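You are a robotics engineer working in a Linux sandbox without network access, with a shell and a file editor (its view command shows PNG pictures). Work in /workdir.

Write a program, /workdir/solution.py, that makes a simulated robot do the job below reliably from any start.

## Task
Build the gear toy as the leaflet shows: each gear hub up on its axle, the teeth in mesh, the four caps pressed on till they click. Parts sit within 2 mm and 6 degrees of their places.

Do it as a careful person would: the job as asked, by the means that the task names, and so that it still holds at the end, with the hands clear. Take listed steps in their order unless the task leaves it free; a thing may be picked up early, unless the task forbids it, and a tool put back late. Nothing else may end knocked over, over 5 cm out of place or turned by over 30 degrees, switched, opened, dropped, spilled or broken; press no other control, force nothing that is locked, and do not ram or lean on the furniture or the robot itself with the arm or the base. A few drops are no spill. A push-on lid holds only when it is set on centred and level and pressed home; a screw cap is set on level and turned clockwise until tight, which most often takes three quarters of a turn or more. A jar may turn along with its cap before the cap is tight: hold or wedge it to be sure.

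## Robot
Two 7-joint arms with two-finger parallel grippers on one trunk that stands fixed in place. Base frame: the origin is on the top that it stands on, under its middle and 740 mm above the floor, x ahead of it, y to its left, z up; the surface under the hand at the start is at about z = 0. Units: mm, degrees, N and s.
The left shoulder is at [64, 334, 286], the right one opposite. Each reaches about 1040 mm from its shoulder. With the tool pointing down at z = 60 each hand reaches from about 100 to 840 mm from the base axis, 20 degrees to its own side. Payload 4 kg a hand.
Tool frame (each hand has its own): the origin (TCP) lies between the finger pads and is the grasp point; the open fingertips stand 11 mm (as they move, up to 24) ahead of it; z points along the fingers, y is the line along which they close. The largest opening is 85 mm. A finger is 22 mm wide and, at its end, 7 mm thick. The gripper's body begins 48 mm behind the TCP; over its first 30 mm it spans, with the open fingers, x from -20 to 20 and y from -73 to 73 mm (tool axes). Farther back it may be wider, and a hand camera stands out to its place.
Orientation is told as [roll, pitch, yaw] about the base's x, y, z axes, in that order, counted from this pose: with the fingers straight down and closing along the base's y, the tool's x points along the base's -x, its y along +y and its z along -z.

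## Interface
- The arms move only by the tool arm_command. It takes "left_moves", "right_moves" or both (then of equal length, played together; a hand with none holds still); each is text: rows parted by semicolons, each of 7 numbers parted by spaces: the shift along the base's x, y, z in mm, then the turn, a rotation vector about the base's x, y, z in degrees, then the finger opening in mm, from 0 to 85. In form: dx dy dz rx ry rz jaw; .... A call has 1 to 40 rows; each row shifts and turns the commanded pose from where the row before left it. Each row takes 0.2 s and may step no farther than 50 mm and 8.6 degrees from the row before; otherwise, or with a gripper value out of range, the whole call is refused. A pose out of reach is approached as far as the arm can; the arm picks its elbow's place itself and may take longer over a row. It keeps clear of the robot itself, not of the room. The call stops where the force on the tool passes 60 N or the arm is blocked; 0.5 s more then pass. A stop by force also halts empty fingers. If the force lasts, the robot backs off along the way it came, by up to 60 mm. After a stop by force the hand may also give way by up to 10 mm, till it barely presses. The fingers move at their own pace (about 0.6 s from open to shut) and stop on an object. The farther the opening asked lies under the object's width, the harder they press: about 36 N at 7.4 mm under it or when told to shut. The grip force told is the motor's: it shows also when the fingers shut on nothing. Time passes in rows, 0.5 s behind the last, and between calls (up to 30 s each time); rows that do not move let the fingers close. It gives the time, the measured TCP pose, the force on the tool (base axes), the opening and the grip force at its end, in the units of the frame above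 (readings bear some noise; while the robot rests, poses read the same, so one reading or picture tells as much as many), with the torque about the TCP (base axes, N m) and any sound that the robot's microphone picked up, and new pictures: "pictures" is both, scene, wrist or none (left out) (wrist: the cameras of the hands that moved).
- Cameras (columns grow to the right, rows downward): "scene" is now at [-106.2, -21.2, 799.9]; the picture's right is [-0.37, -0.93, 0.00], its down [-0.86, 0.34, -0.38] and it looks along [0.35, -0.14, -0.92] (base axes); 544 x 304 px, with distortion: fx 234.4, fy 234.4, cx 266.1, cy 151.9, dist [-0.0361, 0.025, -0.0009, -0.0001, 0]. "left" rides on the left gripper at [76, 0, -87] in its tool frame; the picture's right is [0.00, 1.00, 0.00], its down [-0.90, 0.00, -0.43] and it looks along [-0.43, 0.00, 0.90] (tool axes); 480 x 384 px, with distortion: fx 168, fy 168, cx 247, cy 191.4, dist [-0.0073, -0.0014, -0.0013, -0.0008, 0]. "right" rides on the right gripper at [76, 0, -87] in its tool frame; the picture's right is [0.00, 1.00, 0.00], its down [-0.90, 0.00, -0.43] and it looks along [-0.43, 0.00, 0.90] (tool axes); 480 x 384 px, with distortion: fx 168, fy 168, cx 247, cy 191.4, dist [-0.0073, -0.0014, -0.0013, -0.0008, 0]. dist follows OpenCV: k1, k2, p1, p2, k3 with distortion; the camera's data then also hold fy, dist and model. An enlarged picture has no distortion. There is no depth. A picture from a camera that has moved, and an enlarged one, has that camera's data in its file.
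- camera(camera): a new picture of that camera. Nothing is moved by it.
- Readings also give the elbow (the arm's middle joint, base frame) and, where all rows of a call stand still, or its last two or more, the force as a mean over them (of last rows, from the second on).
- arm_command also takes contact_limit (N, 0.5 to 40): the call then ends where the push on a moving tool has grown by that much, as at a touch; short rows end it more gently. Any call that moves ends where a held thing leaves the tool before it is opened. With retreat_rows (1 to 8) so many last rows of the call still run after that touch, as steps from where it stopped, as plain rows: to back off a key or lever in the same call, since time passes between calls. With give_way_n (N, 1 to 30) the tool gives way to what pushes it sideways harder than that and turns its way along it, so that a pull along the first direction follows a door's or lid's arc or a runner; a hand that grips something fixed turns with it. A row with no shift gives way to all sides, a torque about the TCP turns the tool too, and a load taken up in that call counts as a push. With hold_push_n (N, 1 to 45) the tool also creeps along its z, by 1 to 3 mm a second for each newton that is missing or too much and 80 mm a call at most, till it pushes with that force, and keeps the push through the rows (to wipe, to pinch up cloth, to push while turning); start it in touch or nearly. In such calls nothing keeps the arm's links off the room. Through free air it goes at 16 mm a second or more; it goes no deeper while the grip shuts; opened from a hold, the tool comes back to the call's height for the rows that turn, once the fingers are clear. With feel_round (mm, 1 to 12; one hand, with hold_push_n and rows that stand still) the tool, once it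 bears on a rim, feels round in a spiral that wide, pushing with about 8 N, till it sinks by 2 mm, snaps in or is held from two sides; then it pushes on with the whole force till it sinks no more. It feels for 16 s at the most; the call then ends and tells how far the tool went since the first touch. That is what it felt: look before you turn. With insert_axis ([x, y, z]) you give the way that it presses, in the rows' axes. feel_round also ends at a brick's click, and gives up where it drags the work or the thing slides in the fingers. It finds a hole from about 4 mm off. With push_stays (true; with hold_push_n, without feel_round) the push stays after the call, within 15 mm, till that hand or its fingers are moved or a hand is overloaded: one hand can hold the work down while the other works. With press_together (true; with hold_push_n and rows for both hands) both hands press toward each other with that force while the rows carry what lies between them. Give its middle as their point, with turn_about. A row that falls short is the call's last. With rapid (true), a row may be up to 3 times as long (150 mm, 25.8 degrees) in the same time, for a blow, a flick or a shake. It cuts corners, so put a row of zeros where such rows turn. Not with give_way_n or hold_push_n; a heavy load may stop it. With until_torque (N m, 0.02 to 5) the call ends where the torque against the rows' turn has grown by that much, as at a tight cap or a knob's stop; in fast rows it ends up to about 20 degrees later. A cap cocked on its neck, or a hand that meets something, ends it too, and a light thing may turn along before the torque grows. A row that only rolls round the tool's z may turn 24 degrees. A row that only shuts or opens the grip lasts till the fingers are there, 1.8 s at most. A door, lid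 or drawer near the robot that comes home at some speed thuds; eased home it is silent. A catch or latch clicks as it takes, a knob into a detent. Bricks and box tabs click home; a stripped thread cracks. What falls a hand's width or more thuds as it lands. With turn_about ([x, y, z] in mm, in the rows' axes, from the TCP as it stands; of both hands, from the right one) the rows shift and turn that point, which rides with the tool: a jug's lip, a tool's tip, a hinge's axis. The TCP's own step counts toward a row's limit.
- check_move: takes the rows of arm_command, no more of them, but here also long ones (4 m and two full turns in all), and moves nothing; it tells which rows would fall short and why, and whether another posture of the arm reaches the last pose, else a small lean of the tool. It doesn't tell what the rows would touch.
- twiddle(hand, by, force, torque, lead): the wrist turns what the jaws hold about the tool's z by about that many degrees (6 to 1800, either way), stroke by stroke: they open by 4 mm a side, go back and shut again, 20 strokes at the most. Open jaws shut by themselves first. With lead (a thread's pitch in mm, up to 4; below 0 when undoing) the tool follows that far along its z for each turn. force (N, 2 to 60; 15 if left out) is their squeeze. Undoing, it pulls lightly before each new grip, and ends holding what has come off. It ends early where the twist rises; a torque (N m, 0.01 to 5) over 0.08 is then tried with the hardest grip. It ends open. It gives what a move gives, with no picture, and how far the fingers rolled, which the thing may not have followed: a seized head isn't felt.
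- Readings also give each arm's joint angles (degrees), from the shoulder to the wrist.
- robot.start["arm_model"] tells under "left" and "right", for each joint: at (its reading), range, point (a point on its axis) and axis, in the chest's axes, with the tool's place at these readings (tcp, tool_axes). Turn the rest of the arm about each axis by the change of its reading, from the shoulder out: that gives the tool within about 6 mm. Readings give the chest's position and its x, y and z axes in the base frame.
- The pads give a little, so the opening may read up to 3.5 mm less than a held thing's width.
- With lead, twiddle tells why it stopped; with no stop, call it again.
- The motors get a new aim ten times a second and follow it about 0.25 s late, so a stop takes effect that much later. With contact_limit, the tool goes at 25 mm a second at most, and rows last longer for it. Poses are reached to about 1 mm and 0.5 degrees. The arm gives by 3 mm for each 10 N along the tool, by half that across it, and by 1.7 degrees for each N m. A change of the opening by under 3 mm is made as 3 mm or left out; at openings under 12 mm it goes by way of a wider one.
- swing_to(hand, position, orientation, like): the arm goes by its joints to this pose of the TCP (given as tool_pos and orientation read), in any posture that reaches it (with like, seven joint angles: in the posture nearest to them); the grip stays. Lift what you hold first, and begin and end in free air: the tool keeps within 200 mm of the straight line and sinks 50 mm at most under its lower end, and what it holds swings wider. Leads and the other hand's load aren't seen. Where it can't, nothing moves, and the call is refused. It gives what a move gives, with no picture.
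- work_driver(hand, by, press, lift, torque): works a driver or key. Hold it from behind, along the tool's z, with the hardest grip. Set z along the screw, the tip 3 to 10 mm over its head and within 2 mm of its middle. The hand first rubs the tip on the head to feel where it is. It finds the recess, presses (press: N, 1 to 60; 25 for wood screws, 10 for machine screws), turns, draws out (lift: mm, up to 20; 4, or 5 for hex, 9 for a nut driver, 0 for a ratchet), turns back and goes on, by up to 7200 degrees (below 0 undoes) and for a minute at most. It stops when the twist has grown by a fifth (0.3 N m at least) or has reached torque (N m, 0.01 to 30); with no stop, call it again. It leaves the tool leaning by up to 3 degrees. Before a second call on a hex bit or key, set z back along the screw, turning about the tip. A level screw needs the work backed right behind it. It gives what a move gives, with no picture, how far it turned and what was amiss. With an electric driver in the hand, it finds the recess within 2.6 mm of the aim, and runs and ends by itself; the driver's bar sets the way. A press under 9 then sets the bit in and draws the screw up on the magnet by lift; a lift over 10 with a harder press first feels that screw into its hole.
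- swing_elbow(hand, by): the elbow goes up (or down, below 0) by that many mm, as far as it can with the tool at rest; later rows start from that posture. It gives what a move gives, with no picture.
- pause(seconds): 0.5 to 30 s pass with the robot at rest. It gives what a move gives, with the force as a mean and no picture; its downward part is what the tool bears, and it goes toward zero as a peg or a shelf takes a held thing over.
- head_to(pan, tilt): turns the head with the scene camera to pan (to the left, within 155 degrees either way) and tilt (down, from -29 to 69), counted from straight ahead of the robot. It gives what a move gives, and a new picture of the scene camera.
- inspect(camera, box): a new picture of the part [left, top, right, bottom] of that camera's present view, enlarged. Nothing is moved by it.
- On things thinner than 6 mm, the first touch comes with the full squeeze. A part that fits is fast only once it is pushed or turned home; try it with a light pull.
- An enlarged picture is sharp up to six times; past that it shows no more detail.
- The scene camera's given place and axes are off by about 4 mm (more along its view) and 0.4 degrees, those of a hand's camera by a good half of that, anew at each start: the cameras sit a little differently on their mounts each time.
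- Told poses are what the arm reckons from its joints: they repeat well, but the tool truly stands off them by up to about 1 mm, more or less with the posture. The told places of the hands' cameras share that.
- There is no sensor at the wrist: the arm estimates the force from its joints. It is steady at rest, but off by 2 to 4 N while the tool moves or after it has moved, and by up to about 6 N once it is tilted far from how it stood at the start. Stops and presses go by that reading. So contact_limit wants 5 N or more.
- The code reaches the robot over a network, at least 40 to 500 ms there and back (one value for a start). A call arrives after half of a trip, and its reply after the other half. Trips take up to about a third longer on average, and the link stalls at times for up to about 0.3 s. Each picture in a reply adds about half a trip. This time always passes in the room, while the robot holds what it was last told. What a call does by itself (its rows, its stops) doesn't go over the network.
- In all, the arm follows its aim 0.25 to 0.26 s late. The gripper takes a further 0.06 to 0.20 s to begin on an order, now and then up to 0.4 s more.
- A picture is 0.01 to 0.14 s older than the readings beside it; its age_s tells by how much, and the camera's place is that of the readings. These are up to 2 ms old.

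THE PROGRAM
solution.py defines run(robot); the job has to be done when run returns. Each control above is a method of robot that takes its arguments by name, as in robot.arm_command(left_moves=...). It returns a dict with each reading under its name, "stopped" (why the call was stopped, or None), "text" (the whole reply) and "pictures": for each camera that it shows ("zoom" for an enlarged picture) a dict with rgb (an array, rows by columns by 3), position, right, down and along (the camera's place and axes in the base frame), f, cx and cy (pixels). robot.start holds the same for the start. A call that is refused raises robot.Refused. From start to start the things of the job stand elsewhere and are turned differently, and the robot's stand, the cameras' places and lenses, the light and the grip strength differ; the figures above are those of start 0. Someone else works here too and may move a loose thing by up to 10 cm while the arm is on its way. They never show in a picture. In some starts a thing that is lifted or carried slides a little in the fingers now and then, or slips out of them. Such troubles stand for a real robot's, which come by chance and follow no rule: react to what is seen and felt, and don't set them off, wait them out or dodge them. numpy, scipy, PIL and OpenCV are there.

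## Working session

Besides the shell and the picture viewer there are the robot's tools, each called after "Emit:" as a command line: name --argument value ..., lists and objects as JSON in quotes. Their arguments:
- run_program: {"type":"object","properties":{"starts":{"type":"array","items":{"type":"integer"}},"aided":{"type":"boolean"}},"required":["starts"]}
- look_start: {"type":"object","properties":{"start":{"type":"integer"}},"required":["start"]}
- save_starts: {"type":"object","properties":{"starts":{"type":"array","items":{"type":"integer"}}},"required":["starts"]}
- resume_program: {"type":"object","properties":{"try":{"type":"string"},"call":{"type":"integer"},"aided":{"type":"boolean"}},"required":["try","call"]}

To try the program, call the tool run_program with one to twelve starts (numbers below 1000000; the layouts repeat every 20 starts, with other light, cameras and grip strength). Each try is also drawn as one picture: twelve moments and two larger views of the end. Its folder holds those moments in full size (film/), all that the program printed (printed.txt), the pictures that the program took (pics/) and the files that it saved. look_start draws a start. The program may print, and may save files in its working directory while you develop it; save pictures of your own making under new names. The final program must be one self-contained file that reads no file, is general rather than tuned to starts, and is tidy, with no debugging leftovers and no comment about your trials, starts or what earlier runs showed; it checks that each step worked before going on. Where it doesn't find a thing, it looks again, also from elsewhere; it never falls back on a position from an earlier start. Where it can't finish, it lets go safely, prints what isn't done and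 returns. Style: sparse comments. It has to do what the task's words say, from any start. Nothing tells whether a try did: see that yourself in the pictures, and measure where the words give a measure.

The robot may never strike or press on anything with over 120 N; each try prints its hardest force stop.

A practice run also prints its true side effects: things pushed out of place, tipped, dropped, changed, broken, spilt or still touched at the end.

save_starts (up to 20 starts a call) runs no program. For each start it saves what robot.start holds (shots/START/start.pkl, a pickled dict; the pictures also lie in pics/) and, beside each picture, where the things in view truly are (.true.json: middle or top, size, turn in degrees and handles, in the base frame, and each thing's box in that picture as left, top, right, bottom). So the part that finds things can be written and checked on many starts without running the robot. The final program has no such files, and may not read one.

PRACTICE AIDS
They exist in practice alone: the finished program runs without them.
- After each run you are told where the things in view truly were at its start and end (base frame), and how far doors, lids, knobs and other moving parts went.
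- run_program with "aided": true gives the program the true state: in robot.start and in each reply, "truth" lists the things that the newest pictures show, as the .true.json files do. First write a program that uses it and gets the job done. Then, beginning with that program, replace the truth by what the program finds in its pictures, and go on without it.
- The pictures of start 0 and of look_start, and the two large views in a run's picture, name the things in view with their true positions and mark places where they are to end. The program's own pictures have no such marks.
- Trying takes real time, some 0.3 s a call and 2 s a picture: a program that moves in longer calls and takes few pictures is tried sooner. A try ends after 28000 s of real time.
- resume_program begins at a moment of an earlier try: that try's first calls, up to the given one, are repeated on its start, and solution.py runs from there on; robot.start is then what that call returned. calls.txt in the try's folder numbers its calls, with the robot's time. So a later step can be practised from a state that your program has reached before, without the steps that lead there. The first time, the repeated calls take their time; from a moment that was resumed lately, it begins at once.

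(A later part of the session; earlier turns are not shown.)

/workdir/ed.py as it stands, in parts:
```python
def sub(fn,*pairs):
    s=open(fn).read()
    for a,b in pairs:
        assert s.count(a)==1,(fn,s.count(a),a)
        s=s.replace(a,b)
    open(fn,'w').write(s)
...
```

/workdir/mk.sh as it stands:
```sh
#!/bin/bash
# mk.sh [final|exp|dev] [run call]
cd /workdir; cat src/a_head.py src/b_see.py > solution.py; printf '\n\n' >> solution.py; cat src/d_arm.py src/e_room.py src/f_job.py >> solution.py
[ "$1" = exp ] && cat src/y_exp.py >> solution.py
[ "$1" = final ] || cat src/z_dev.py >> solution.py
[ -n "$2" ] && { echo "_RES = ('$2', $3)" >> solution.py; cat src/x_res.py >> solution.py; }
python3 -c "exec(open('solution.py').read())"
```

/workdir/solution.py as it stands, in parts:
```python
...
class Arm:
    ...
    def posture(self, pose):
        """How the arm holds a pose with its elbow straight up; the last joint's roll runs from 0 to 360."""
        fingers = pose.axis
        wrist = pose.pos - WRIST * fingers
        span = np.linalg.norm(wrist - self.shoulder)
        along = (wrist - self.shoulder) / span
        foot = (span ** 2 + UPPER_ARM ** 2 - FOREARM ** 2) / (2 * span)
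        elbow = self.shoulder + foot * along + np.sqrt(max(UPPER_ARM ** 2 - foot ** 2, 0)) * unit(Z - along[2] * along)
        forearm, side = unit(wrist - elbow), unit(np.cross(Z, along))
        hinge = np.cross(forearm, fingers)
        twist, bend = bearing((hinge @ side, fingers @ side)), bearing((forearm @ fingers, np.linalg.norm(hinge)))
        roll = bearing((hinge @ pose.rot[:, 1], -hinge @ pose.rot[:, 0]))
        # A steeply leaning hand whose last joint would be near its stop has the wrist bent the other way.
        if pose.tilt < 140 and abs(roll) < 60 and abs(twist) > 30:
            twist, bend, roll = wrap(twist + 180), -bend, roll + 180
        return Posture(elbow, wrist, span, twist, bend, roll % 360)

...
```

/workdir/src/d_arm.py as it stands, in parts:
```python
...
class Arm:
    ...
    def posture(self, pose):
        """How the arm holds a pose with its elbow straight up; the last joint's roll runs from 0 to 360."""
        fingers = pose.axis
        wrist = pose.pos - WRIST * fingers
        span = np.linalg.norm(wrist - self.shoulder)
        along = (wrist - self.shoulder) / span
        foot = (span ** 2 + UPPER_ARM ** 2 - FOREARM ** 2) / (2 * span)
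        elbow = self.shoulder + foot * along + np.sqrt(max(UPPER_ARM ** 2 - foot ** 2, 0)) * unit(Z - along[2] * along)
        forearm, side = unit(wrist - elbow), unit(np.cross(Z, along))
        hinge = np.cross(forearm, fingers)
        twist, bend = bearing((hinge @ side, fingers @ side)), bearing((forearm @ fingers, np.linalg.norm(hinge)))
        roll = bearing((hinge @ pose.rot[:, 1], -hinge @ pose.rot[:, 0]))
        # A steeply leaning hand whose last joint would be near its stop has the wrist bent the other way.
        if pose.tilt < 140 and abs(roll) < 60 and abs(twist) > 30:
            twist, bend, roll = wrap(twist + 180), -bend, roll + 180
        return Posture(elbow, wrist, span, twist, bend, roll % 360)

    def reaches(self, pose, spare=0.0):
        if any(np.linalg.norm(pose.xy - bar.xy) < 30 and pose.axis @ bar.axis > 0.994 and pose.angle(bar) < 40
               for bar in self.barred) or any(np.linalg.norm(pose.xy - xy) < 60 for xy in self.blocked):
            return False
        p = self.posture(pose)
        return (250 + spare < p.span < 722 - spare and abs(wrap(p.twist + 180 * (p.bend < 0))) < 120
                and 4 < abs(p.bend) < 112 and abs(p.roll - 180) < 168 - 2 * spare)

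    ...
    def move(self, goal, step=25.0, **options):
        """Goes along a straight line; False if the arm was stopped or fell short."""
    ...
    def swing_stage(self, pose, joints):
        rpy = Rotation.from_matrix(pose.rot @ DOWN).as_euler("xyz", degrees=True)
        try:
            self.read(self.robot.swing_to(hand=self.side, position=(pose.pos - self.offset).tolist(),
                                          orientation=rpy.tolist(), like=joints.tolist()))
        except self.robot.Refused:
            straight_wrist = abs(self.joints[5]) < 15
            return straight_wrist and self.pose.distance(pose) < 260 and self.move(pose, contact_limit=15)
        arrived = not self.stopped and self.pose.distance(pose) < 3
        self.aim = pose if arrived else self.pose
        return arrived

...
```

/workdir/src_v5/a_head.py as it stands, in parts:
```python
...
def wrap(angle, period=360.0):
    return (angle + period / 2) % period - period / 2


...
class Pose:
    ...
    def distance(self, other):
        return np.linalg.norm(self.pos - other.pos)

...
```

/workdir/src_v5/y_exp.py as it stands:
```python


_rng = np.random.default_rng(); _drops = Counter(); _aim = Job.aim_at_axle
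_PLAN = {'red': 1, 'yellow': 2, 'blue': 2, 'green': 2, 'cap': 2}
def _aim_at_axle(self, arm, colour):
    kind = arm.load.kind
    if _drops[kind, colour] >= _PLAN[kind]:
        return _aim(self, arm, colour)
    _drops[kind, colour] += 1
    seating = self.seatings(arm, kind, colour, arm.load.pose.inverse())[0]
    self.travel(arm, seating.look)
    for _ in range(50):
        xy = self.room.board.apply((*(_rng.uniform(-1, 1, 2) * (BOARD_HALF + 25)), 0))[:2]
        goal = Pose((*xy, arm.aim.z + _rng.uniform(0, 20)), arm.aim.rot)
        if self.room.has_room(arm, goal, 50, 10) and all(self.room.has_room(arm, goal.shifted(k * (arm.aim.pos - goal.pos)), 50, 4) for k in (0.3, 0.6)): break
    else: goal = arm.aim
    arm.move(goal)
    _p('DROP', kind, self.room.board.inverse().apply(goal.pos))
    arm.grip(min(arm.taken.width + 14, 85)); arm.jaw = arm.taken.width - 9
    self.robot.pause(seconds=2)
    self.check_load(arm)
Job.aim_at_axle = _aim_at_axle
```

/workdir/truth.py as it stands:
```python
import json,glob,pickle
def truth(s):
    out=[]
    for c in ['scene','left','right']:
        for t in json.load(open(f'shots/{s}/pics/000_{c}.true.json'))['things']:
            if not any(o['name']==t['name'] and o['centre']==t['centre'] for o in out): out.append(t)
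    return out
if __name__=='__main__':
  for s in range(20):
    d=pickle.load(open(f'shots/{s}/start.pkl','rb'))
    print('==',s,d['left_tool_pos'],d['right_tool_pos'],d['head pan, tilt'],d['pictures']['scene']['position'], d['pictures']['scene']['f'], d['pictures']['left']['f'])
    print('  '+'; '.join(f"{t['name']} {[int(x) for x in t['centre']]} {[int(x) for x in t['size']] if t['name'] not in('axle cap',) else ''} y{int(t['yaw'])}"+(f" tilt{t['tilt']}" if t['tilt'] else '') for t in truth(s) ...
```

```bash
cd /workdir && cp -r src src_v6 && ./mk.sh dev && nproc && (timeout 550 python3 plant.py 1 30 > /tmp/pa1.txt 2>&1 &) ; cd /workdir && sed 's/if pose.tilt < 140 and abs(roll) < 60/if False and abs(roll) < 60/' solution.py > /tmp/sol_nb.py && mkdir -p /tmp/nb && cp plant.py cover.py truth.py /tmp/nb/ && cp /tmp/sol_nb.py /tmp/nb/solution.py && ln -sfn /workdir/shots /tmp/nb/shots && cd /tmp/nb && timeout 550 python3 plant.py 1 30 > /tmp/pb1.txt 2>&1; sleep 20; paste -d'\n' /tmp/pa1.txt /tmp/pb1.txt
```

```text
2
9 yellow 180 [ 311. -125.]: l68/199 ->t70/42@[340. -30.] r0/-9 2.4
9 yellow 180 [ 311. -125.]: l68/202 ->t70/42@[340. -30.] r0/-9 2.0
19 blue 180 [194. 304.]: r57/185 ->t70/53@[280.  90.] l0/-9 1.6
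19 blue 180 [194. 304.]: r57/187 ->t70/53@[280.  90.] l0/-9 1.2
17 red 155 [ 380. -117.]: r45/126 ->t70/40@[ 340. -120.] r0/-8 0.9
17 red 155 [ 380. -117.]: r32/132 ->t70/53@[ 340. -120.] r0/-8 0.8
16 yellow 180 [ 84. 104.]:xxx l8/344 ->t180/8@[ 250. -120.]xx r0/336 ->t180/0@[ 310. -120.]xxx r0/336 ->t180/0@[ 310. -120.]xxx r0/336 ->t180/0@[ 310. -120.]xxx r0/336 ->t180/0@[ 310. -120.] 22.5
16 yellow 180 [ 84. 104.]:xx l8/344 ->t180/8@[ 160. -120.]x l0/341 ->t180/0@[ 160. -120.]x l0/341 ->t180/0@[ 160. -120.]x l0/341 ->t180/0@[ 160. -120.]x l0/341 ->t180/0@[ 160. -120.] 21.6
17 blue 180 [463.  26.]:xxx l57/181 ->t70/53@[460.   0.] r0/-9 7.5
17 blue 180 [463.  26.]: l57/183 ->t70/53@[460.   0.] r0/-9 2.2
10 red 155 [ 137. -150.]: l0/348 ->t180/25@[220. -90.] r57/172 ->t70/53@[ 280. -120.] r0/-7 1.8
10 red 155 [ 137. -150.]: l0/348 ->t180/25@[220. -90.] l57/179 ->t70/53@[ 280. -120.] r0/-8 1.6
2 red 155 [ 197. -237.]:x l0/352 ->t180/25@[ 250. -120.]xxxx l57/178 ->t70/53@[ 250. -120.] r0/-8 8.2
2 red 155 [ 197. -237.]: l0/352 ->t180/25@[ 250. -120.] l57/184 ->t70/53@[ 250. -120.] r0/-9 1.6
2 green 180 [382. 261.]: l57/172 ->t70/53@[340. 180.] l0/-9 2.6
2 green 180 [382. 261.]: r57/185 ->t70/53@[370. 180.] l0/-9 1.8
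0 blue 180 [324. 120.]: l57/172 ->t70/53@[340.  90.] l0/-9 2.5
0 blue 180 [324. 120.]: r57/180 ->t70/53@[340.  90.] l0/-9 1.9
5 cap 180.0 [263. 353.]: l32/310 ->t110/38@[370. 120.] l24/92 ->t28/38@[370.  30.] r0/-8 2.8
5 cap 180.0 [263. 353.]: l32/310 ->t110/38@[370. 120.] l24/92 ->t28/38@[370.  30.] r0/-8 2.0
1 blue 180 [250. 281.]: l57/172 ->t70/53@[310. 210.] l0/-9 2.3
1 blue 180 [250. 281.]: r57/186 ->t70/53@[370. 210.] l0/-9 1.6
10 blue 180 [235. 279.]:x l57/180 ->t70/53@[160.  90.] l0/-9 3.2
10 blue 180 [235. 279.]: r57/186 ->t70/53@[130.  60.] l0/-9 1.9
8 yellow 131 [ 392. -126.]: r16/107 ->t70/45@[340. -60.] r0/-9 1.0
8 yellow 131 [ 392. -126.]: r16/107 ->t70/45@[340. -60.] r0/-9 0.9
2 red 155 [ 197. -237.]: l0/354 ->t180/25@[ 250. -120.]xxxx l57/178yyyy ->t70/53@[ 370. -120.] r0/-8 9.2
2 red 155 [ 197. -237.]: l0/354 ->t180/25@[ 250. -120.] l57/184 ->t70/53@[ 250. -120.] r0/-8 1.7
15 green 180 [373. -52.]:x r57/172 ->t70/53@[340. -30.] r0/-9 4.0
15 green 180 [373. -52.]: r57/175 ->t70/53@[340.   0.] l0/-9 2.1
0 green 180 [212. 144.]: l57/172 ->t70/53@[250.  60.] l0/-9 2.1
0 green 180 [212. 144.]: r57/181 ->t70/53@[250.  60.] l0/-9 1.6
9 yellow 180 [ 311. -125.]: l68/199 ->t70/42@[340. -30.] r0/-9 2.2
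9 yellow 180 [ 311. -125.]: l68/202 ->t70/42@[340. -30.] r0/-9 2.0
17 blue 180 [463.  26.]:xxx l57/181 ->t70/53@[460.   0.] r0/-9 6.7
17 blue 180 [463.  26.]: l57/183 ->t70/53@[460.   0.] r0/-9 2.0
11 yellow 180 [162. 141.]:xxxxx r0/342 ->t180/0@[220.  60.]x l0/336 ->t180/0@[220.  60.]x l0/336 ->t180/0@[220.  60.]x l0/336 ->t180/0@[220.  60.]x l0/336 ->t180/0@[220.  60.] 17.0
11 yellow 180 [162. 141.]:x r0/342 ->t180/0@[160. 120.]x r0/341 ->t180/0@[160. 120.]x r0/341 ->t180/0@[160. 120.]x r0/341 ->t180/0@[160. 120.]x r0/341 ->t180/0@[160. 120.] 16.7
10 cap 90.0 [462.  65.]: l24/91 ->t28/38@[370.   0.] r0/-9 1.1
10 cap 90.0 [462.  65.]: l24/91 ->t28/38@[370.   0.] r0/-9 1.4
1 blue 180 [250. 281.]: l57/172 ->t70/53@[310. 210.] l0/-9 2.3
1 blue 180 [250. 281.]: r57/186 ->t70/53@[370. 210.] l0/-9 1.9
15 yellow 180 [202. -26.]: l68/199 ->t70/42@[280.   0.] l0/-9 2.5
15 yellow 180 [202. -26.]: r0/336 ->t180/0@[340.  30.] l68/207 ->t70/42@[310.   0.] r0/-9 4.9
9 cap 90.0 [432. 231.]: l24/83 ->t28/38@[400.  60.] l0/-9 1.0
9 cap 90.0 [432. 231.]: l24/83 ->t28/38@[400.  60.] l0/-9 0.9
17 green 180 [396. 183.]: l57/172 ->t70/53@[370. 150.] l0/-9 2.3
17 green 180 [396. 183.]: r57/182 ->t70/53@[370. 150.] l0/-9 1.9

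12 cap 180.0 [388.  92.]: l32/310 ->t110/38@[340.  60.] l24/83 ->t28/38@[340.  60.] l0/-9 3.0

0 cap 180.0 [289. 256.]: l32/310 ->t110/38@[370.  60.] l24/84 ->t28/38@[370.  60.] l0/-9 2.3

19 cap 139.5 [361. 429.]: l0/286 ->t110/29@[280.  90.] l24/83 ->t28/38@[280.  30.] l0/-9 1.4

4 green 180 [470. 355.]: r57/188 ->t70/53@[430. 210.] l0/-9 2.1

17 cap 90.0 [284. 131.]: l16/85 ->t28/46@[310. -90.] r0/-9 1.2

9 blue 180 [495. 345.]: r57/188 ->t70/53@[340. 180.] l0/-9 1.5
```

```bash
cd /workdir && cat ed.py && python3 - <<'E'
from ed import *
sub('src/d_arm.py','''        # A steeply leaning hand whose last joint would be near its stop has the wrist bent the other way.
        if pose.tilt < 140 and abs(roll) < 60 and abs(twist) > 30:
            twist, bend, roll = wrap(twist + 180), -bend, roll + 180
''','')
sub('src/d_arm.py','''        return (250 + spare < p.span < 722 - spare and abs(wrap(p.twist + 180 * (p.bend < 0))) < 120
                and 4 < abs(p.bend) < 112 and abs(p.roll - 180) < 168 - 2 * spare)''','''        return (250 + spare < p.span < 722 - spare and abs(p.twist) < 120 and 12 < p.bend < 112
                and abs(p.roll - 180) < 168 - 2 * spare)''')
sub('src/d_arm.py','''            straight_wrist = abs(self.joints[5]) < 15
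            return straight_wrist and self.pose.distance(pose) < 260 and self.move(pose, contact_limit=15)
''','''            return False
''')
E
./mk.sh dev && (python3 cover.py > /tmp/cov.txt 2>&1 &) ; cd /workdir; timeout 550 python3 plant.py 1 30; cat /tmp/cov.txt
```

```text
def sub(fn,*pairs):
    s=open(fn).read()
    for a,b in pairs:
        assert s.count(a)==1,(fn,s.count(a),a)
        s=s.replace(a,b)
    open(fn,'w').write(s)
def between(fn,a,b,new):
    s=open(fn).read(); assert s.count(a)==1,(s.count(a),a); i=s.index(a); j=s.index(b,i+1) if b else len(s)
    open(fn,'w').write(s[:i]+new+s[j:])
9 yellow 180 [ 311. -125.]: l68/199 ->t70/42@[340. -30.] r0/-9 2.8
19 blue 180 [194. 304.]: r57/185 ->t70/53@[280.  90.] l0/-9 2.1
17 red 155 [ 380. -117.]: r45/126 ->t70/40@[ 340. -120.] r0/-8 1.8
16 yellow 180 [ 84. 104.]:xxx l8/344 ->t180/8@[ 250. -120.]xx r0/336 ->t180/0@[ 310. -120.]xxx r0/336 ->t180/0@[ 310. -120.]xxx r0/336 ->t180/0@[ 310. -120.]xxx r0/336 ->t180/0@[ 310. -120.] 22.1
17 blue 180 [463.  26.]:xxx l57/181 ->t70/53@[460.   0.] r0/-9 7.5
10 red 155 [ 137. -150.]: l0/348 ->t180/25@[220. -90.] r57/172 ->t70/53@[ 280. -120.] r0/-7 1.8
2 red 155 [ 197. -237.]:x l0/352 ->t180/25@[ 250. -120.]xxxx l57/178 ->t70/53@[ 250. -120.] r0/-8 7.3
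2 green 180 [382. 261.]: l57/172 ->t70/53@[340. 180.] l0/-9 2.5
0 blue 180 [324. 120.]: l57/172 ->t70/53@[340.  90.] l0/-9 2.2
5 cap 180.0 [263. 353.]: l32/310 ->t110/38@[370. 120.] l24/92 ->t28/38@[370.  30.] r0/-8 2.1
1 blue 180 [250. 281.]: l57/172 ->t70/53@[310. 210.] l0/-9 2.1
10 blue 180 [235. 279.]:x l57/180 ->t70/53@[160.  90.] l0/-9 3.2
8 yellow 131 [ 392. -126.]: r16/107 ->t70/45@[340. -60.] r0/-9 0.9
2 red 155 [ 197. -237.]: l0/354 ->t180/25@[ 250. -120.]xxxx l57/178yyyy ->t70/53@[ 370. -120.] r0/-8 9.2
15 green 180 [373. -52.]:x r57/172 ->t70/53@[340. -30.] r0/-9 3.5
0 green 180 [212. 144.]: l57/172 ->t70/53@[250.  60.] l0/-9 2.4
9 yellow 180 [ 311. -125.]: l68/199 ->t70/42@[340. -30.] r0/-9 2.4
17 blue 180 [463.  26.]:xxx l57/181 ->t70/53@[460.   0.] r0/-9 6.9
11 yellow 180 [162. 141.]:xxxxx r0/342 ->t180/0@[220.  60.]x l0/336 ->t180/0@[220.  60.]x l0/336 ->t180/0@[220.  60.]x l0/336 ->t180/0@[220.  60.]x l0/336 ->t180/0@[220.  60.] 16.4
10 cap 90.0 [462.  65.]: l24/91 ->t28/38@[370.   0.] r0/-9 1.0
1 blue 180 [250. 281.]: l57/172 ->t70/53@[310. 210.] l0/-9 1.9
15 yellow 180 [202. -26.]: l68/199 ->t70/42@[280.   0.] l0/-9 2.2
9 cap 90.0 [432. 231.]: l24/83 ->t28/38@[400.  60.] l0/-9 0.9
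17 green 180 [396. 183.]: l57/172 ->t70/53@[370. 150.] l0/-9 2.0
12 cap 180.0 [388.  92.]: l32/310 ->t110/38@[340.  60.] l24/83 ->t28/38@[340.  60.] l0/-9 2.8
0 cap 180.0 [289. 256.]: l32/310 ->t110/38@[370.  60.] l24/84 ->t28/38@[370.  60.] l0/-9 2.3
19 cap 139.5 [361. 429.]: l0/286 ->t110/29@[280.  90.] l24/83 ->t28/38@[280.  30.] l0/-9 1.5
4 green 180 [470. 355.]: l57/172 ->t70/53@[430. 210.] l0/-9 2.0
17 cap 90.0 [284. 131.]: l16/85 ->t28/46@[340. 120.] l0/-8 1.0
9 blue 180 [495. 345.]: l57/172 ->t70/53@[340. 180.] l0/-9 2.2
0 8 red:r0 yel:r8* blu:l0 gre:r0 cap:r0 cap:r0 cap:l8* cap:l0 2.2
1 8 red:r0 yel:l0 blu:r0 gre:l0 cap:l0 cap:r0 cap:l0 cap:r0 1.8
2 8 red:l0 yel:r0 blu:r0 gre:l0 cap:l0 cap:l0 cap:r0 cap:r0 2.2
3 8 red:r0 yel:l0 blu:l0 gre:r0 cap:r0 cap:r0 cap:r0 cap:r0 1.7
4 8 red:r0 yel:l0 blu:r0 gre:l0 cap:r0 cap:l0 cap:r0 cap:r0 2.6
5 8 red:r0 yel:r16* NOROUTE blu:r0 gre:r0 cap:l16* cap:r0 cap:r0 cap:l24* 3.8
6 8 red:r0 yel:r0 blu:l0 gre:l0 cap:l0 cap:l0 cap:r8* cap:r0 2.0
7 8 red:r0 yel:r0 blu:r0 gre:l0 cap:l0 cap:r0 cap:l0 cap:r0 1.7
8 8 red:r0 yel:r0 blu:r0 gre:l0 cap:l32* cap:l0 cap:r0 cap:l0 2.1
9 8 red:r0 yel:r0 blu:l0 gre:l0 cap:l0 cap:l0 cap:r0 cap:l0 2.2
10 8 red:l0 yel:l0 blu:r0 gre:r0 cap:l0 cap:l0 cap:r0 cap:r0 1.8
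11 8 red:r0 yel:r0 blu:l8* gre:r0 cap:l0 cap:l0 cap:l0 cap:r0 1.9
12 8 red:l0 yel:r0 blu:l16* gre:l0 cap:l0 cap:r8* cap:r0 cap:l0 2.1
13 7 red:r0 yel:l0 blu:l0 gre:r0 cap:l0 cap:l0 cap:l0 1.5
14 8 red:l8* yel:r0 blu:l0 gre:r0 cap:l0 cap:l24* cap:l0 cap:r0 2.0
15 8 red:r0 yel:r0 blu:r0 gre:r0 cap:r0 cap:l0 cap:l0 cap:l24* 2.3
16 8 red:r0 yel:l8* blu:r8* gre:r0 cap:r0 cap:l0 cap:r0 cap:l0 2.2
17 8 red:r0 yel:r0 blu:l0 gre:l0 cap:l0 cap:l0 cap:r0 cap:r0 2.0
18 8 red:r0 yel:l0 blu:l0 gre:r0 cap:l0 cap:r0 cap:l0 cap:l0 1.8
19 8 red:r0 yel:r0 blu:r0 gre:l0 cap:l0 cap:r0 cap:l0 cap:l0 1.6Traceback (most recent call last):
  File "<stdin>", line 2, in <module>
  File "/workdir/ed.py", line 3, in sub
    for a,b in pairs:
        ^^^
ValueError: too many values to unpack (expected 2)
```

```bash
cd /workdir && cat src/y_exp.py src/z_dev.py summ.py; cat src/b_see.py
```

```text
_done = set()
def _once(*key):
    new = key not in _done; _done.add(key); return new
def _rests(kind, hold, width):
    options = []
    for tilt in (135, 125, 115, 105):
        rest = Pose(rot=tipped(bearing(hold.axis), tilt))
        if 180 - (rest @ hold).tilt < 72:
            hand, bottom = placed(rest @ hold, hand_spheres(round(width + 18))), Part(kind, rest).bottom
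            options.append((-tilt / 10, rest.shifted(max(-bottom, 4 - (hand[:, 2] - hand[:, 3]).min()) * Z)))
    return options
_fit, _plain_rests, _grasps = Job.fit_part, rests, Job.grasps
def _flip(self, kind, colour):
    global rests
    def grasps(part, colour, leans=None):
        if part.pose.tilt > 5: return [Grasp(0, None, None, False)]
        return _grasps(self, part, colour, [57])
    rests, self.grasps = _rests, grasps
    try:
        grasp = self.pick(kind, colour); self.set_down(grasp.arm, colour)
        self.lost_at = self.room.loose[-1].pose.xy
    finally:
        rests = _plain_rests; del self.grasps
    raise Setback('FLIPPED')
def _fit_part(self, kind, colour):
    if kind != 'cap' and _once('flip', kind): _flip(self, kind, colour)
    return _fit(self, kind, colour)
Job.fit_part = _fit_part
_cap = Job.seat_cap
def _seat_cap(self, arm, seat, colour):
    if colour in ('green',) and _once('press', colour): return self.let_go(arm, 6)
    return _cap(self, arm, seat, colour)
Job.seat_cap = _seat_cap


# ---- development only ----
import time as _time, traceback as _tb
np.set_printoptions(precision=2, suppress=True, linewidth=200)
_LOG = []
def _p(*a):
    _LOG.append(' '.join(str(x) for x in a))
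def _s(v):
    if isinstance(v, Pose): return f'[{v.pos[0]:.2f} {v.pos[1]:.2f} {v.pos[2]:.2f} y{v.yaw:.1f} r{rotvec(v.rot @ turn(Z, -v.yaw) @ (DOWN @ turn(Z, 180) if v.rot[2,2] < 0 else np.eye(3)))[:2] if v.rot[2,2] > 0 else round(180 - v.tilt, 1)}]'
    if isinstance(v, Fit): return f'Fit({_s(v.pose)} {v.share:.2f} n{sum(m.tried for m in v.matches)})'
    if isinstance(v, Seating): return 'Seating'
    if isinstance(v, Part): return f'{v.kind}{_s(v.pose)}'
    if isinstance(v, Arm): return v.side
    if isinstance(v, View): return 'view'
    if isinstance(v, Grasp): return f'Grasp({v.cost:.0f} {v.arm.side} {_s(v.hold)} {v.direct})'
    if isinstance(v, (list, tuple)): return '(' + ','.join(_s(x) for x in v[:8]) + ')'
    if isinstance(v, np.ndarray): return str(v) if v.size < 9 else 'arr'
    if isinstance(v, float): return f'{v:.2f}'
    return str(v)
_depth = [0]; _calls = [0]; _last = [None]; _best = best_of
def best_of(fits):
    _last[0] = _best(fits); return _last[0]
def _trace(cls, name, after=None, args=True):
    f = getattr(cls, name)
    def g(self, *a, **k):
        _p(' ' * _depth[0] + f'#{_calls[0]} >', name, *([_s(x) for x in a] if args else []))
        n = len(_LOG); _depth[0] += 1
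        try: r = f(self, *a, **k)
        except Setback as e:
            _p(' ' * _depth[0] + '! ' + str(e)); raise
        finally: _depth[0] -= 1
        out = ('= ' + _s(r) if r is not None else '') + (' ' + after(self, *a) if after else '')
        if len(_LOG) == n: _LOG[-1] += ' ' + out
        elif out: _p(' ' * _depth[0] + '<', name, out)
        return r
    setattr(cls, name, g)
for _n in [n for n in vars(Job) if n[0] != '_']:
    if _n in ('check_load', 'board_region', 'seatings', 'grasps', 'make_way_for', 'rise', 'load_height', 'update', 'park', 'board_views', 'holds', 'screens', 'todo', 'seat_of', 'spun', 'scan', 'rests', 'lookout', 'lift', 'step', 'fit_board', 'calibrate_all', 'empty_hand', 'progress', 'doubt', 'put_on', 'attempt', 'withdraw'): continue
    _trace(Job, _n, {'calibrate': lambda s, a: f'{a.camera.error.pos} {rotvec(a.camera.error.rot)}',
                     'take_stock': lambda s, *v: ' '.join(_s(p) for p in s.room.loose),
                     'look_at_load': lambda s, a, *r: f'{_s(_last[0])} {_s(a.load)}',
                     'inspect_axle': lambda s, a, c: f'STATE {c in s.room.gears:d}{c in s.room.caps:d}{c in s.room.home:d}',
                     'pick': lambda s, *r: ' '.join(_s(a.load) for a in s.arms if a.load),
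                     'lower': lambda s, a, *r: f'F{a.force} {_s(a.pose)}'}.get(_n))
_REC = []
def _strip(r):
    return {**r, 'pictures': {c: {**p, 'rgb': (p['rgb'].shape, int(p['rgb'].sum()))} for c, p in r.get('pictures', {}).items()}}
class _Robot:
    def __init__(s, r): s._r = r; s.start = r.start; s.Refused = r.Refused
    def __getattr__(s, n):
        f = getattr(s._r, n)
        def g(**k):
            _calls[0] += 1
            try: r = f(**k); _REC.append((n, k, _strip(r)))
            except s.Refused as e:
                _REC.append((n, k, str(e)))
                _p(' ' * _depth[0] + f'#{_calls[0]} REFUSED', n, k if n == 'swing_to' else '', e); raise
            extra = [l for l in r['text'].split('\n') if l.strip() and 'joints allow' not in l and not l.startswith(('left_', 'right_', 't:', 'chest', 'head'))]
            if n != 'inspect' and (extra or r['stopped']): _p(' ' * _depth[0] + f'#{_calls[0]} t{r.get("t")}', n, 'STOP' if r['stopped'] else '', ' | '.join(extra).replace('the force on the tool changed by as much as was asked; the commanded pose now lies on the row\'s line, as far along as the tool got', 'contact')[:400])
            if r.get('truth') and n == 'head_to': _p('   TRUTH', '; '.join(f"{t['name']} {[round(v) for v in t['centre']]} t{t.get('tilt')}" for t in r['truth'] if 'gear' in t['name'] or 'cap' in t['name']))
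            if n == 'swing_to':
                d = np.array(r[k['hand'] + '_joint angles']) - k['like']
                if np.abs(d).max() > 8: _p('   posture off', d, np.array(k['like']))
            s.t = r.get('t', getattr(s, 't', 0)) if 't' in r else s.__dict__.get('t', 0)
            return r
        return g
    t = 0
_run = run
def run(robot):
    r = _Robot(robot); _REC.append(('start', {}, _strip(robot.start)))
    try: _run(r)
    except BaseException as e:
        _p(_tb.format_exc()); print(_tb.format_exc()[-600:])
    finally:
        import pickle; pickle.dump(_REC, open('rec.pkl', 'wb'))
        open('trace.txt', 'w').write('\n'.join(_LOG) + '\n')
        print('calls', _calls[0], 'time', r.t, 'cpu', round(_time.process_time()))
import sys,re
for run in sys.argv[1:]:
    print('==',run); out=''
    for l in open(run+'/trace.txt'):
        s=l.strip()
        if m:=re.match(r'(#\d+) > fit_part (\w+) (\w+)',s): out+=f'\n {m[1]} {m[2][:3]}:'
        elif m:=re.search(r'look_at_load (\w)\w+ = (?:True |False )?Fit\(\[\S+ \S+ (\S+) y(\S+) r\[(.*?)\]\] (\S+) n\d+\) \w+\[(\S+ \S+ \S+)',s): out+=f' {m[1].upper()}({m[5]} z{float(m[2]):.1f} y{float(m[3]):.0f})' if float(m[2])<50 else f' {m[1].upper()}({m[5]} {m[6]})'
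        elif m:=re.search(r'lower .*= (\S+) F',s): out+=f' {float(m[1]):.1f}'
        elif 'snap' in s: out+=' SNAP'
        elif m:=re.search(r'> (crank_is_set|press_cap|search|close_on)',s): out+={'crank_is_set':'\n CRANK','press_cap':' PRESS','search':' S','close_on':' c'}[m[1]]
        elif m:=re.search(r'identify.*= Fit\(\[\S+ \S+ (\S+) y\S+ r(.*?)\] (\S+) n',s): out+=f' id{m[3]}' if float(m[1])<4 else f' id({m[3]} z{m[1]} {m[2]})'
        elif '> set_down' in s: out+=' DOWN'
        elif 'left the tool' in s: out+=' SLIP'
        elif 'thud' in s: out+=' THUD'
        elif m:=re.search(r'look_at_gear.*\(2,2,4,1,1,9\) = Fit\(\[\S+ \S+ (\S+) y(\S+) r.*?\]\] (\S+)',s): out+=f' => z{float(m[1]):.1f} y{float(m[2]):.0f} {m[3]}'
        elif m:=re.search(r'look_at_cap.* = Fit\(\[\S+ \S+ (\S+) .*?\]\] (\S+)',s): out+=f' cap {m[1]} {m[2]}'
        elif s.startswith('DROP'): out+=' DROP'+str([round(float(v)) for v in s[s.index('[')+1:-1].split()[:2]])
        elif 'REFUSED' in s: out+=' REF'
        elif s.startswith('!') and not out.endswith(s): out+=' '+s
    print(out[1:])
# RGB weights that rise on a colour and vanish on grey; EITHER_WAY takes any change of colour.
TINTS = {"red": (1, -1, 0), "yellow": (0, 1, -1), "blue": (-0.5, -0.5, 1), "green": (-0.5, 1, -0.5)}
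BRIGHT, WOOD, EITHER_WAY = (0.33, 0.33, 0.33), (1, 0, -1), (0, 0, 0)
HUES = {"red": (0, 16), "yellow": (47, 13), "blue": (218, 22), "green": (132, 35)}

# Swaps the two faces of a gear's plate.
FLIP = Pose(PLATE * Z, turn(X, 180))

# How far a fit may stray from its guess: three shifts and three turns.
BOARD_FREE = 15, 15, 1.5, 0.15, 0.15, 6
ON_TABLE, TUMBLED = (9, 9, 2.0, 0.3, 0.3, 9), (9, 9, 15, 10, 10, 9)
GEAR_IN_HAND, CAP_IN_HAND = (3, 1, 3, 1, 8, 3), (0.3, 1, 4, 0.1, 2, 0.1)

# How far a cap's edges are looked for, round by round.
ROUGH, CLOSE_UP = (6, 4, 3, 2, 1.2, 0.8), (3, 2, 1.2, 0.8, 0.5)

Edges = namedtuple("Edges", "points tangents tints")
Matches = namedtuple("Matches", "view points pixels normals tried")
Fit = namedtuple("Fit", "pose share matches")


def box(low, high):
    return np.array([[x, y, z] for x in (low[0], high[0]) for y in (low[1], high[1]) for z in (low[2], high[2])], float)


def drum(radius, bottom, top, xy=(0, 0)):
    return ring(radius, np.array([[bottom], [top]]), around(20))[0].reshape(-1, 3) + (*xy, 0)


class View:
    """A picture with its camera's pose, and the solids known to stand in front of the work."""

    def __init__(self, picture, error=Pose(), screens=()):
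        self.image = picture["rgb"].astype(np.float32)
        self.f, self.centre = picture["f"], np.array([picture["cx"], picture["cy"]])
        self.told = Pose(picture["position"], Rotation.from_matrix(
            np.array([picture["right"], picture["down"], picture["along"]]).T).as_matrix())
        self.pose = self.told @ error
        self.screens = list(screens)
        self.size = np.array(self.image.shape[1::-1])

    def local(self, points):
        return (points - self.pose.pos) @ self.pose.rot

    def project(self, points):
        q = self.local(points)
        return q[..., :2] / np.maximum(q[..., 2:], 1.0) * self.f + self.centre

    def sample(self, pixels):
        pixels = np.clip(pixels, -9, 9999).astype(np.float32)
        return cv2.remap(self.image, pixels[..., 0], pixels[..., 1], cv2.INTER_LINEAR)

    def cut(self, solid):
        """The piece of a convex solid that lies ahead of the camera."""
        depth = self.local(solid)[:, 2] - 20
        ahead, behind = solid[depth > 0], solid[depth <= 0]
        share = depth[depth > 0, None] / (depth[depth > 0, None] - depth[depth <= 0])
        return np.vstack([ahead, *(ahead[:, None] + share[..., None] * (behind - ahead[:, None]))])

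    def in_line(self, point, z):
        """Where the line of sight through a point is at a given height."""
        return point + (point - self.pose.pos) * (z - point[2]) / (point[2] - self.pose.z)

    def shows(self, points, solids=(), margin=3):
        """Which points lie within the picture and are not covered by a convex solid."""
        free = np.full(self.size[::-1], 255, np.uint8)
        for solid in (*self.screens, *solids):
            ahead = self.cut(solid)
            if len(ahead):
                hull = cv2.convexHull(self.project(ahead).astype(np.int32))
                cv2.fillConvexPoly(free, hull, 0)
                cv2.polylines(free, [hull], True, 0, 2 * margin)
        pixels = self.project(points)
        inside = ((pixels > margin) & (pixels < self.size - 1 - margin)).all(-1)
        u, v = np.moveaxis(np.where(inside[..., None], pixels, 0).astype(int), -1, 0)
        return inside & (free[v, u] > 0)

    def scale(self, point):
        return self.f / max(self.local(point)[2], 1.0)


class Plan:
    """A view redrawn as a map of a level plane, with colours relative to the table's grey."""

    def __init__(self, view, z, low, high, step=1.0):
        self.low, self.step, self.z = np.array(low, float), step, z
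        x, y = np.meshgrid(np.arange(low[0], high[0], step), np.arange(low[1], high[1], step), indexing="ij")
        points = np.stack([x, y, np.full_like(x, z)], -1)
        self.valid = view.shows(points, margin=1)
        rgb = view.sample(view.project(points)) + 4
        seen = rgb[self.valid] if self.valid.any() else np.ones((1, 3))
        grey = np.median(seen[seen.sum(1) >= 0.4 * np.percentile(seen.sum(1), 80)], 0)
        self.rgb = np.where(self.valid[..., None], rgb / grey, 1).astype(np.float32)
        self.hue, self.saturation, self.value = cv2.split(cv2.cvtColor(self.rgb, cv2.COLOR_RGB2HSV))

    def place(self, index):
        return np.r_[self.low + self.step * np.array(index), self.z]

    def coloured(self, colour, least=0.4):
        middle, spread = HUES[colour]
        least += 0.2 * (colour == "yellow")
        return (np.abs(wrap(self.hue - middle)) < spread) & (self.saturation > least) & (self.value > 0.25)

    def shifter(self, layer, reach):
        """A function that gives the layer as seen at an offset from each cell."""
        pad = int(reach / self.step) + 2
        padded = np.pad(layer.astype(np.float32), pad, mode="edge")

        def shifted(offset):
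            i, j = np.rint(np.asarray(offset[:2]) / self.step).astype(int) + pad
            return padded[i:i + layer.shape[0], j:j + layer.shape[1]]
        return shifted

    def best_pose(self, score, yaws):
        best = -np.inf, None
        for yaw in yaws:
            scores = score(turn(Z, yaw))
            index = np.unravel_index(scores.argmax(), scores.shape)
            if scores[index] > best[0]:
                best = scores[index], Pose.level(self.place(index), 0, yaw)
        return best


def edges(points, tangents, tint):
    """Edge points; seen from the camera, the tinted side lies to the left of the tangents."""
    points, tangents = points.reshape(-1, 3), tangents.reshape(-1, 3)
    return Edges(points, tangents, np.tile(np.float32(tint), (len(points), 1)))


def kept(part, keep):
    return Edges(*(column[keep] for column in part))


def join(parts):
    return Edges(*(np.concatenate(column) for column in zip(*parts)))


def pitch_radius(colour):
    return MODULE * TEETH[colour] / 2


def tip_radius(colour):
    return pitch_radius(colour) + MODULE


def crank_solid():
    return drum(CRANK_R, PLATE, CRANK_TOP, (CRANK_AT, 0))


def gear_solids(colour):
    solids = [drum(tip_radius(colour), 0, PLATE), drum(HUB_R, PLATE, HUB_TOP)]
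    return solids + [crank_solid()] * (colour == "red")


def cap_solid():
    radii, heights = np.array(CAP_PROFILE).T
    return ring(radii[:, None], heights[:, None], around(48))[0].reshape(-1, 3)


def facing(view, pose, xy=(0, 0)):
    eye = pose.inverse().apply(view.pose.pos)
    return np.radians(bearing(eye[:2] - xy)), np.linalg.norm(eye[:2] - xy)


def hub_edges(view, pose, colour, xy=(0, 0), z=0.0):
    """The two arcs where the hub's dark side meets the coloured faces."""
    toward, distance = facing(view, pose, xy)
    angles = toward + np.linspace(-1.1, 1.1, 20 if distance > 35 else 0)
    top, tangents = ring(HUB_R, HUB_TOP, angles)
    foot = ring(HUB_R, PLATE, angles)[0]
    return edges(np.stack([top, foot]) + (*xy, z), np.stack([tangents, -tangents]), TINTS[colour])


def tooth_edges(colour, z):
    n, pitch, pressure = TEETH[colour], pitch_radius(colour), np.radians(25)

    def half_width(radius):
        angle = np.arccos(np.minimum(pitch * np.cos(pressure) / radius, 1))
        return 2.08 / pitch + np.tan(pressure) - pressure - np.tan(angle) + angle

    radii, teeth = pitch + np.array([-2.0, -0.5, 1.0, 2.2]), around(n)[:, None]
    parts = [edges(*ring(pitch - 1.25 * MODULE, z, teeth + np.pi / n), TINTS[colour])]
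    for side in (1, -1):
        a, b = (ring(r, z, teeth + side * half_width(r))[0] for r in (radii, radii - 0.01 * side))
        parts.append(edges(a, unit(b - a), TINTS[colour]))
    return join(parts)


def hole_edges(colour, z):
    points, tangents = ring(HOLE_R, z, around(20))
    return edges(points, -tangents, TINTS[colour])


def shows_underside(view, pose):
    return (view.pose.pos - pose.pos) @ pose.axis < 0


def gear_model(colour, on_axle=False, covers=()):
    teeth = tooth_edges(colour, PLATE)
    face = join([teeth, hole_edges(colour, PLATE)])
    underside = Edges(FLIP.apply(face.points), face.tangents @ FLIP.rot.T, face.tints)

    def model(view, pose):
        if shows_underside(view, pose):
            return kept(underside, view.shows(pose.apply(underside.points), covers))
        tall = [pose.apply(solid) for solid in gear_solids(colour)[1:]]
        hub = join([hub_edges(view, pose, colour)] + [hole_edges(colour, HUB_TOP)] * (not on_axle))
        return join([kept(teeth, view.shows(pose.apply(teeth.points), [*tall, *covers])),
                     kept(hub, view.shows(pose.apply(hub.points), tall[1:]))])
    return model


def outline_edges(view, pose, solid, tint, count=60):
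    """The silhouette of a convex solid."""
    pixels = view.project(pose.apply(solid))
    order = cv2.convexHull(pixels.astype(np.float32), clockwise=True, returnPoints=False).ravel()
    order = np.r_[order, order[0]]
    length = np.r_[0, np.cumsum(np.linalg.norm(np.diff(pixels[order], axis=0), axis=1))]
    marks = (np.arange(count) + 0.5) / count * length[-1]
    a, b = (np.stack([np.interp(marks + d, length, solid[order, k]) for k in range(3)], 1)
            for d in (0, 0.002 * length[-1]))
    return edges(a, unit(b - a), tint)


def cap_model(tint):
    solid = cap_solid()

    def model(view, pose):
        parts = [outline_edges(view, pose, solid, tint)]
        if unit(view.pose.pos - pose.pos) @ pose.axis < -0.3:
            parts.append(edges(*ring(HOLE_R, 0, around(20)), BRIGHT))
        parts = join(parts)
        return kept(parts, view.shows(pose.apply(parts.points)))
    return model


def board_outline(z, spacing=8.0):
    parts = []
    for k in range(4):
        along, out = turn(Z, 90 * k)[:, :2].T
        half = abs(along[:2] @ BOARD_HALF) - BOARD_CORNER - 2
        steps = np.linspace(-half, half, int(2 * half / spacing))[:, None]
        points = steps * along - out * abs(out[:2] @ BOARD_HALF) + z * Z
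        parts.append(edges(points, np.tile(along, (len(points), 1)), BRIGHT))
    return join(parts)


def axle_pose(colour, z=SEAT, yaw=0.0):
    return Pose.level(AXLES[colour], z, yaw)


def board_model(gears, caps):
    """The board with what sits on it; gears maps a colour to its turn on the board."""
    outline = board_outline(BOARD_TOP)
    solids = {c: [drum(AXLE_R, SEAT, AXLE_TOP, AXLES[c])] for c in COLOURS}
    for colour, yaw in gears.items():
        solids[colour] += [axle_pose(colour, SEAT, yaw).apply(solid) for solid in gear_solids(colour)]
    for colour in caps:
        solids[colour].append(axle_pose(colour, CAP_SEAT).apply(cap_solid()))

    def model(view, pose):
        parts = [(outline, sum(solids.values(), []))]
        for colour, xy in AXLES.items():
            covers = [solid for c in COLOURS if c != colour for solid in solids[c]]
            if colour in gears:
                covers += solids["red"][3:4] * (colour == "red")
                parts.append((hub_edges(view, pose, colour, xy, SEAT), covers))
            else:
                points, tangents = ring(WASHER_R, SEAT - 0.4, around(32))
                parts.append((edges(points + (*xy, 0), tangents, TINTS[colour]), covers + solids[colour]))
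            if colour not in caps:
                pin = np.vstack([drum(AXLE_R, SEAT, AXLE_TOP - 1, xy), drum(AXLE_R - 1, SEAT, AXLE_TOP, xy)])
                side = outline_edges(view, pose, pin, EITHER_WAY, 60)
                lowest = CAP_SEAT + 2 if colour in gears else SEAT + 12
                parts.append((kept(side, side.points[:, 2] > lowest), []))
        return join(kept(part, view.shows(pose.apply(part.points), map(pose.apply, covers))) for part, covers in parts)
    return model


def match(view, model, pose, reach):
    """Looks across each edge of the model, reach mm either way, for the edge in the picture."""
    points, tangents, tints = model(view, pose)
    pixels = view.project(pose.apply(points))
    if len(points) < 8:
        return Matches(view, points[:0], pixels[:0], pixels[:0], len(points))
    along = unit(view.project(pose.apply(points + 0.05 * tangents)) - pixels)
    normals = np.stack([-along[:, 1], along[:, 0]], 1)
    scale = view.scale(pose.pos)
    reach = max(reach * scale, 2.5)
    steps = np.arange(-np.ceil(reach) - 3, np.ceil(reach) + 3.1, 0.5)
    across = pixels[:, None] + steps[:, None] * normals[:, None]
    profile = np.mean([view.sample(across + k * along[:, None]) for k in (-1, 0, 1)], 0)
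    slope = ndi.gaussian_filter1d(profile, 2.0, axis=1, order=1, mode="nearest") * 2
    fall = np.where(tints.any(1)[:, None], -(slope * tints[:, None]).sum(2), np.linalg.norm(slope, axis=2) / 1.7)
    peaks = (fall[:, 1:-1] > fall[:, :-2]) & (fall[:, 1:-1] >= fall[:, 2:]) & (np.abs(steps[1:-1]) <= reach)
    best = (peaks * fall[:, 1:-1] * (1 - 0.5 * np.abs(steps[1:-1]) / reach)).argmax(1)
    rows = np.arange(len(points))
    before, top, after = (fall[rows, best + k] for k in range(3))
    found = peaks[rows, best] & (top > 1.5) & (top > 0.12 * np.percentile(top, 75))
    found &= ((across > 0) & (across < view.size - 1)).all((1, 2))
    offset = steps[best + 1] + 0.25 * (before - after) / np.minimum(before - 2 * top + after, -1e-6)
    return Matches(view, points[found], (pixels + offset[:, None] * normals)[found], normals[found], len(points))


def misses(matches, pose):
    return ((matches.view.project(pose.apply(matches.points)) - matches.pixels) * matches.normals).sum(1)


def nudged(pose, twist):
    return Pose(pose.pos + twist[:3], turn(twist[3:]) @ pose.rot)


def fit(views, model, guess, freedom, reaches, frame=np.eye(3)):
    """The pose at which the model's edges lie best on the pictures; the freedom counts in the given frame."""
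    pose = guess
    stiffness = np.kron(np.eye(2), frame).T / np.array(freedom)[:, None]
    for reach in reaches:
        found = [match(view, model, pose, reach) for view in views]
        for narrowing in (0.5, 0.3, 0.2, 0.2):
            stray = np.r_[pose.pos - guess.pos, rotvec(pose.rot @ guess.rot.T)]
            normal, pull = stiffness.T @ stiffness, stiffness.T @ stiffness @ stray
            for m in found:
                miss = misses(m, pose)
                jac = np.stack([misses(m, nudged(pose, 0.01 * e)) - miss for e in np.eye(6)], 1) / 0.01
                spread = max(narrowing * reach * m.view.scale(pose.pos), 0.7)
                weight = 1 / (1 + (miss / spread) ** 2) ** 2 * min(1, 60 / max(len(miss), 1)) / 0.3
                normal += jac.T @ (jac * weight[:, None])
                pull += jac.T @ (miss * weight)
            pose = nudged(pose, -np.linalg.solve(normal, pull))
    hits = sum((np.abs(misses(m, pose)) < max(1.2, 0.3 * m.view.scale(pose.pos))).sum() for m in found)
    return Fit(pose, hits / max(sum(m.tried for m in found), 30), found)


def tooth_search(view, colour, guess, reach, covers=()):
    """Shifts and turns a gear within its plane to where its teeth stand out best; also tells how well."""
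    n, pitch = TEETH[colour], pitch_radius(colour)
    angles = around(6 * n)
    circle = ring(pitch + np.array([[-1.5], [0.5]]), PLATE, angles)[0].reshape(-1, 3)
    grid = np.arange(-reach, reach + 0.1, 1.0)
    shifts = np.array([(x, y, 0) for x in grid for y in grid])
    points = guess.apply(shifts[:, None] + circle)
    tint = view.sample(view.project(points)) @ np.float32(TINTS[colour])
    seen = view.shows(points, covers)
    tint = (tint - (tint * seen).sum(1, keepdims=True) / np.maximum(seen.sum(1, keepdims=True), 1)) * seen
    wave = tint @ np.tile(np.exp(1j * n * angles), 2)
    best = np.abs(wave).argmax()
    return guess @ Pose.level(shifts[best], 0, np.degrees(np.angle(wave[best])) / n), abs(wave[best])


def crank_search(view, pose):
    """Turns the red gear by whole teeth till its crank lies on the one in the picture."""
    options = [pose @ Pose.level((0, 0), 0, yaw) for yaw in np.degrees(around(TEETH["red"]))]
    knob = np.vstack([drum(3.5, z, z + 4, (CRANK_AT, 0)) for z in (14, 22, 28)])
    points = np.array([option.apply(knob) for option in options])
    r, g, b = np.moveaxis(np.log(view.sample(view.project(points)) + 8), -1, 0)
    wood = np.clip(np.minimum(g - b, 0.45 - np.abs(r - g - 0.25)), -0.1, 0.3)
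    return options[(wood * view.shows(points)).mean(1).argmax()]


def fit_gear(view, colour, guess, reach, freedom=ON_TABLE, on_axle=False, covers=(), held_by=None, known=False):
    """Finds a gear near a guess; of a known or held gear, the guess has the crank right."""
    face = FLIP if shows_underside(view, guess) else Pose()
    pose = tooth_search(view, colour, guess @ face, reach, covers)[0] @ face
    if colour == "red" and not (known or held_by or face is FLIP):
        pose = crank_search(view, pose)
    return fit([view], gear_model(colour, on_axle, covers), pose, freedom, (2.0, 1.2, 0.8, 0.6), (held_by or pose).rot)


def best_of(fits):
    return max(fits, key=lambda f: f.share)


def tumbled_gear_fits(view, colour, spot):
    """Tries a gear either side up, at many slopes and heights on the line of sight through a spot."""
    slopes = [np.eye(3)] + [tipped(heading, slope) for slope in (12, 24, 36, 48, 60, 75, 90)
                            for heading in range(0, 360, 30 if slope < 60 else 15)]
    starts = [tooth_search(view, colour, Pose(view.in_line(spot, z) - PLATE * rot[:, 2], rot), 12)
              for z in (14, 36) for rot in slopes]
    starts.sort(key=lambda start: -start[1])
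    rough = [fit_gear(view, colour, pose @ face, 1, TUMBLED) for pose, _ in starts[:10] for face in (Pose(), FLIP)]
    return [fit_gear(view, colour, f.pose, 1, TUMBLED) for f in rough]


def colour_spots(plan, colour):
    area = np.pi * pitch_radius(colour) ** 2
    mask = cv2.morphologyEx(plan.coloured(colour).astype(np.uint8), cv2.MORPH_CLOSE, np.ones((7, 7)))
    _, _, stats, centres = cv2.connectedComponentsWithStats(mask)
    sizes = stats[1:, 4] * plan.step ** 2
    return [plan.place(centre[::-1]) for size, centre in zip(sizes, centres[1:]) if 0.25 * area < size < 2.4 * area]


def wood_spots(plan):
    """Places of cap-sized spots that are more wood-coloured than what lies round them."""
    r, g, b = cv2.split(np.log(cv2.GaussianBlur(plan.rgb, (0, 0), 2.5 / plan.step)))
    warm = r - b
    beside = plan.shifter(warm, 21)
    contrast = warm - np.sort([beside(p) for p in ring(20, 0, around(12))[0]], 0)[-3]
    contrast *= (g - b > 0.3 * warm) & (g - b < 0.85 * warm) & (warm < 1.2) & (plan.value > 0.3)
    contrast = cv2.GaussianBlur(np.maximum(contrast, 0), (0, 0), 3 / plan.step)
    peaks = (contrast > 0.1) & (contrast == ndi.maximum_filter(contrast, int(15 / plan.step)))
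    return [plan.place(index) for index in np.argwhere(peaks)]


def spots_of(plan, kind):
    return wood_spots(plan) if kind == "cap" else colour_spots(plan, kind)


def fit_cap(views, guess, depth, reaches):
    turns = (10, 10, 15) if 5 < guess.tilt < 175 else (0.1, 0.1, 0.1)
    fits = [fit(views, cap_model(tint), guess, (9, 9, depth, *turns), reaches) for tint in (WOOD, EITHER_WAY)]
    found = fits[1] if fits[1].share > fits[0].share + 0.1 else fits[0]
    return found._replace(share=found.share - min(2 * stray_dark(views[-1], found.pose), 0.2))


def stray_dark(view, pose):
    """The share of a cap's face in the picture that is as dark as its hole, but lies elsewhere."""
    grid = np.array(list(product(np.linspace(-1, 1, 9), repeat=2)))
    sight = unit(pose.apply(CAP_R * Z) - view.pose.pos)
    across = unit(np.cross(sight, view.pose.rot[:, 0]))
    points = pose.apply(CAP_R * Z) + 7.5 * grid[np.hypot(*grid.T) <= 1] @ [across, np.cross(sight, across)]
    red = view.sample(view.project(points)[None])[0, :, 0]
    dark = red < 0.3 * np.percentile(red, 80)
    if sight @ pose.axis > 0.1:
        dark &= np.linalg.norm(np.cross(points - pose.pos, sight), axis=1) > HOLE_R + 1
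    return dark.mean()


def tumbled_cap_fits(view, spot, floors):
    """Tries a cap in each way that it can rest, on floors of given heights."""
    turns = [tipped(heading, tilt) for tilt in CAP_RESTS for heading in (range(0, 360, 30) if tilt % 180 else [0])]
    starts = [Pose(view.in_line(spot, floor + CAP_R) - CAP_R * rot[:, 2], rot) for floor in floors for rot in turns]
    return [fit_cap([view], start, 1.5, ROUGH) for start in starts]


def fit_upright(view, kind, spot):
    if kind == "cap":
        return fit_cap([view], Pose.level(spot), 1.0, ROUGH)
    return fit_gear(view, kind, Pose.level(spot), 9)


def find_board(view, low, high):
    plan = Plan(view, BOARD_TOP, low, high, 3.0)
    light = plan.shifter(np.log(plan.rgb.mean(2)), 140)
    tinted = {c: plan.shifter(ndi.maximum_filter(plan.coloured(c, 0.25), 5), 140) for c in COLOURS}
    points, tangents, _ = board_outline(0, 18)
    outward = np.cross(tangents, Z)

    def score(rot):
        steps = [np.clip(light(rot @ (p - 5 * n)) - light(rot @ (p + 6 * n)), 0, 0.15) for p, n in zip(points, outward)]
        colours = [tinted[c](rot @ (*AXLES[c], 0)) for c in COLOURS]
        return np.mean(steps, 0) / 0.15 + 0.5 * np.mean(colours, 0)

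    return plan.best_pose(score, range(0, 360, 4))


def find_leaflet(view, low, high):
    """The middle of the leaflet's foot, with x pointing behind it."""
    plan = Plan(view, 0, low, high, 3.0)
    light = plan.shifter(np.log(plan.rgb.mean(2)), 290)

    def score(rot):
        def step(ys):
            rises = [np.maximum(light(rot @ (3, y, 0)), light(rot @ (7, y, 0))) - light(rot @ (-4, y, 0)) for y in ys]
            return np.clip(rises, 0, 0.1).mean(0) / 0.1
        beyond = LEAFLET_HALF + np.arange(10, 60, 10)
        return step(np.linspace(-200, 200, 21)) - 0.25 * step(beyond) - 0.25 * step(-beyond)

    return plan.best_pose(score, np.arange(-21, 22, 1.5))
```

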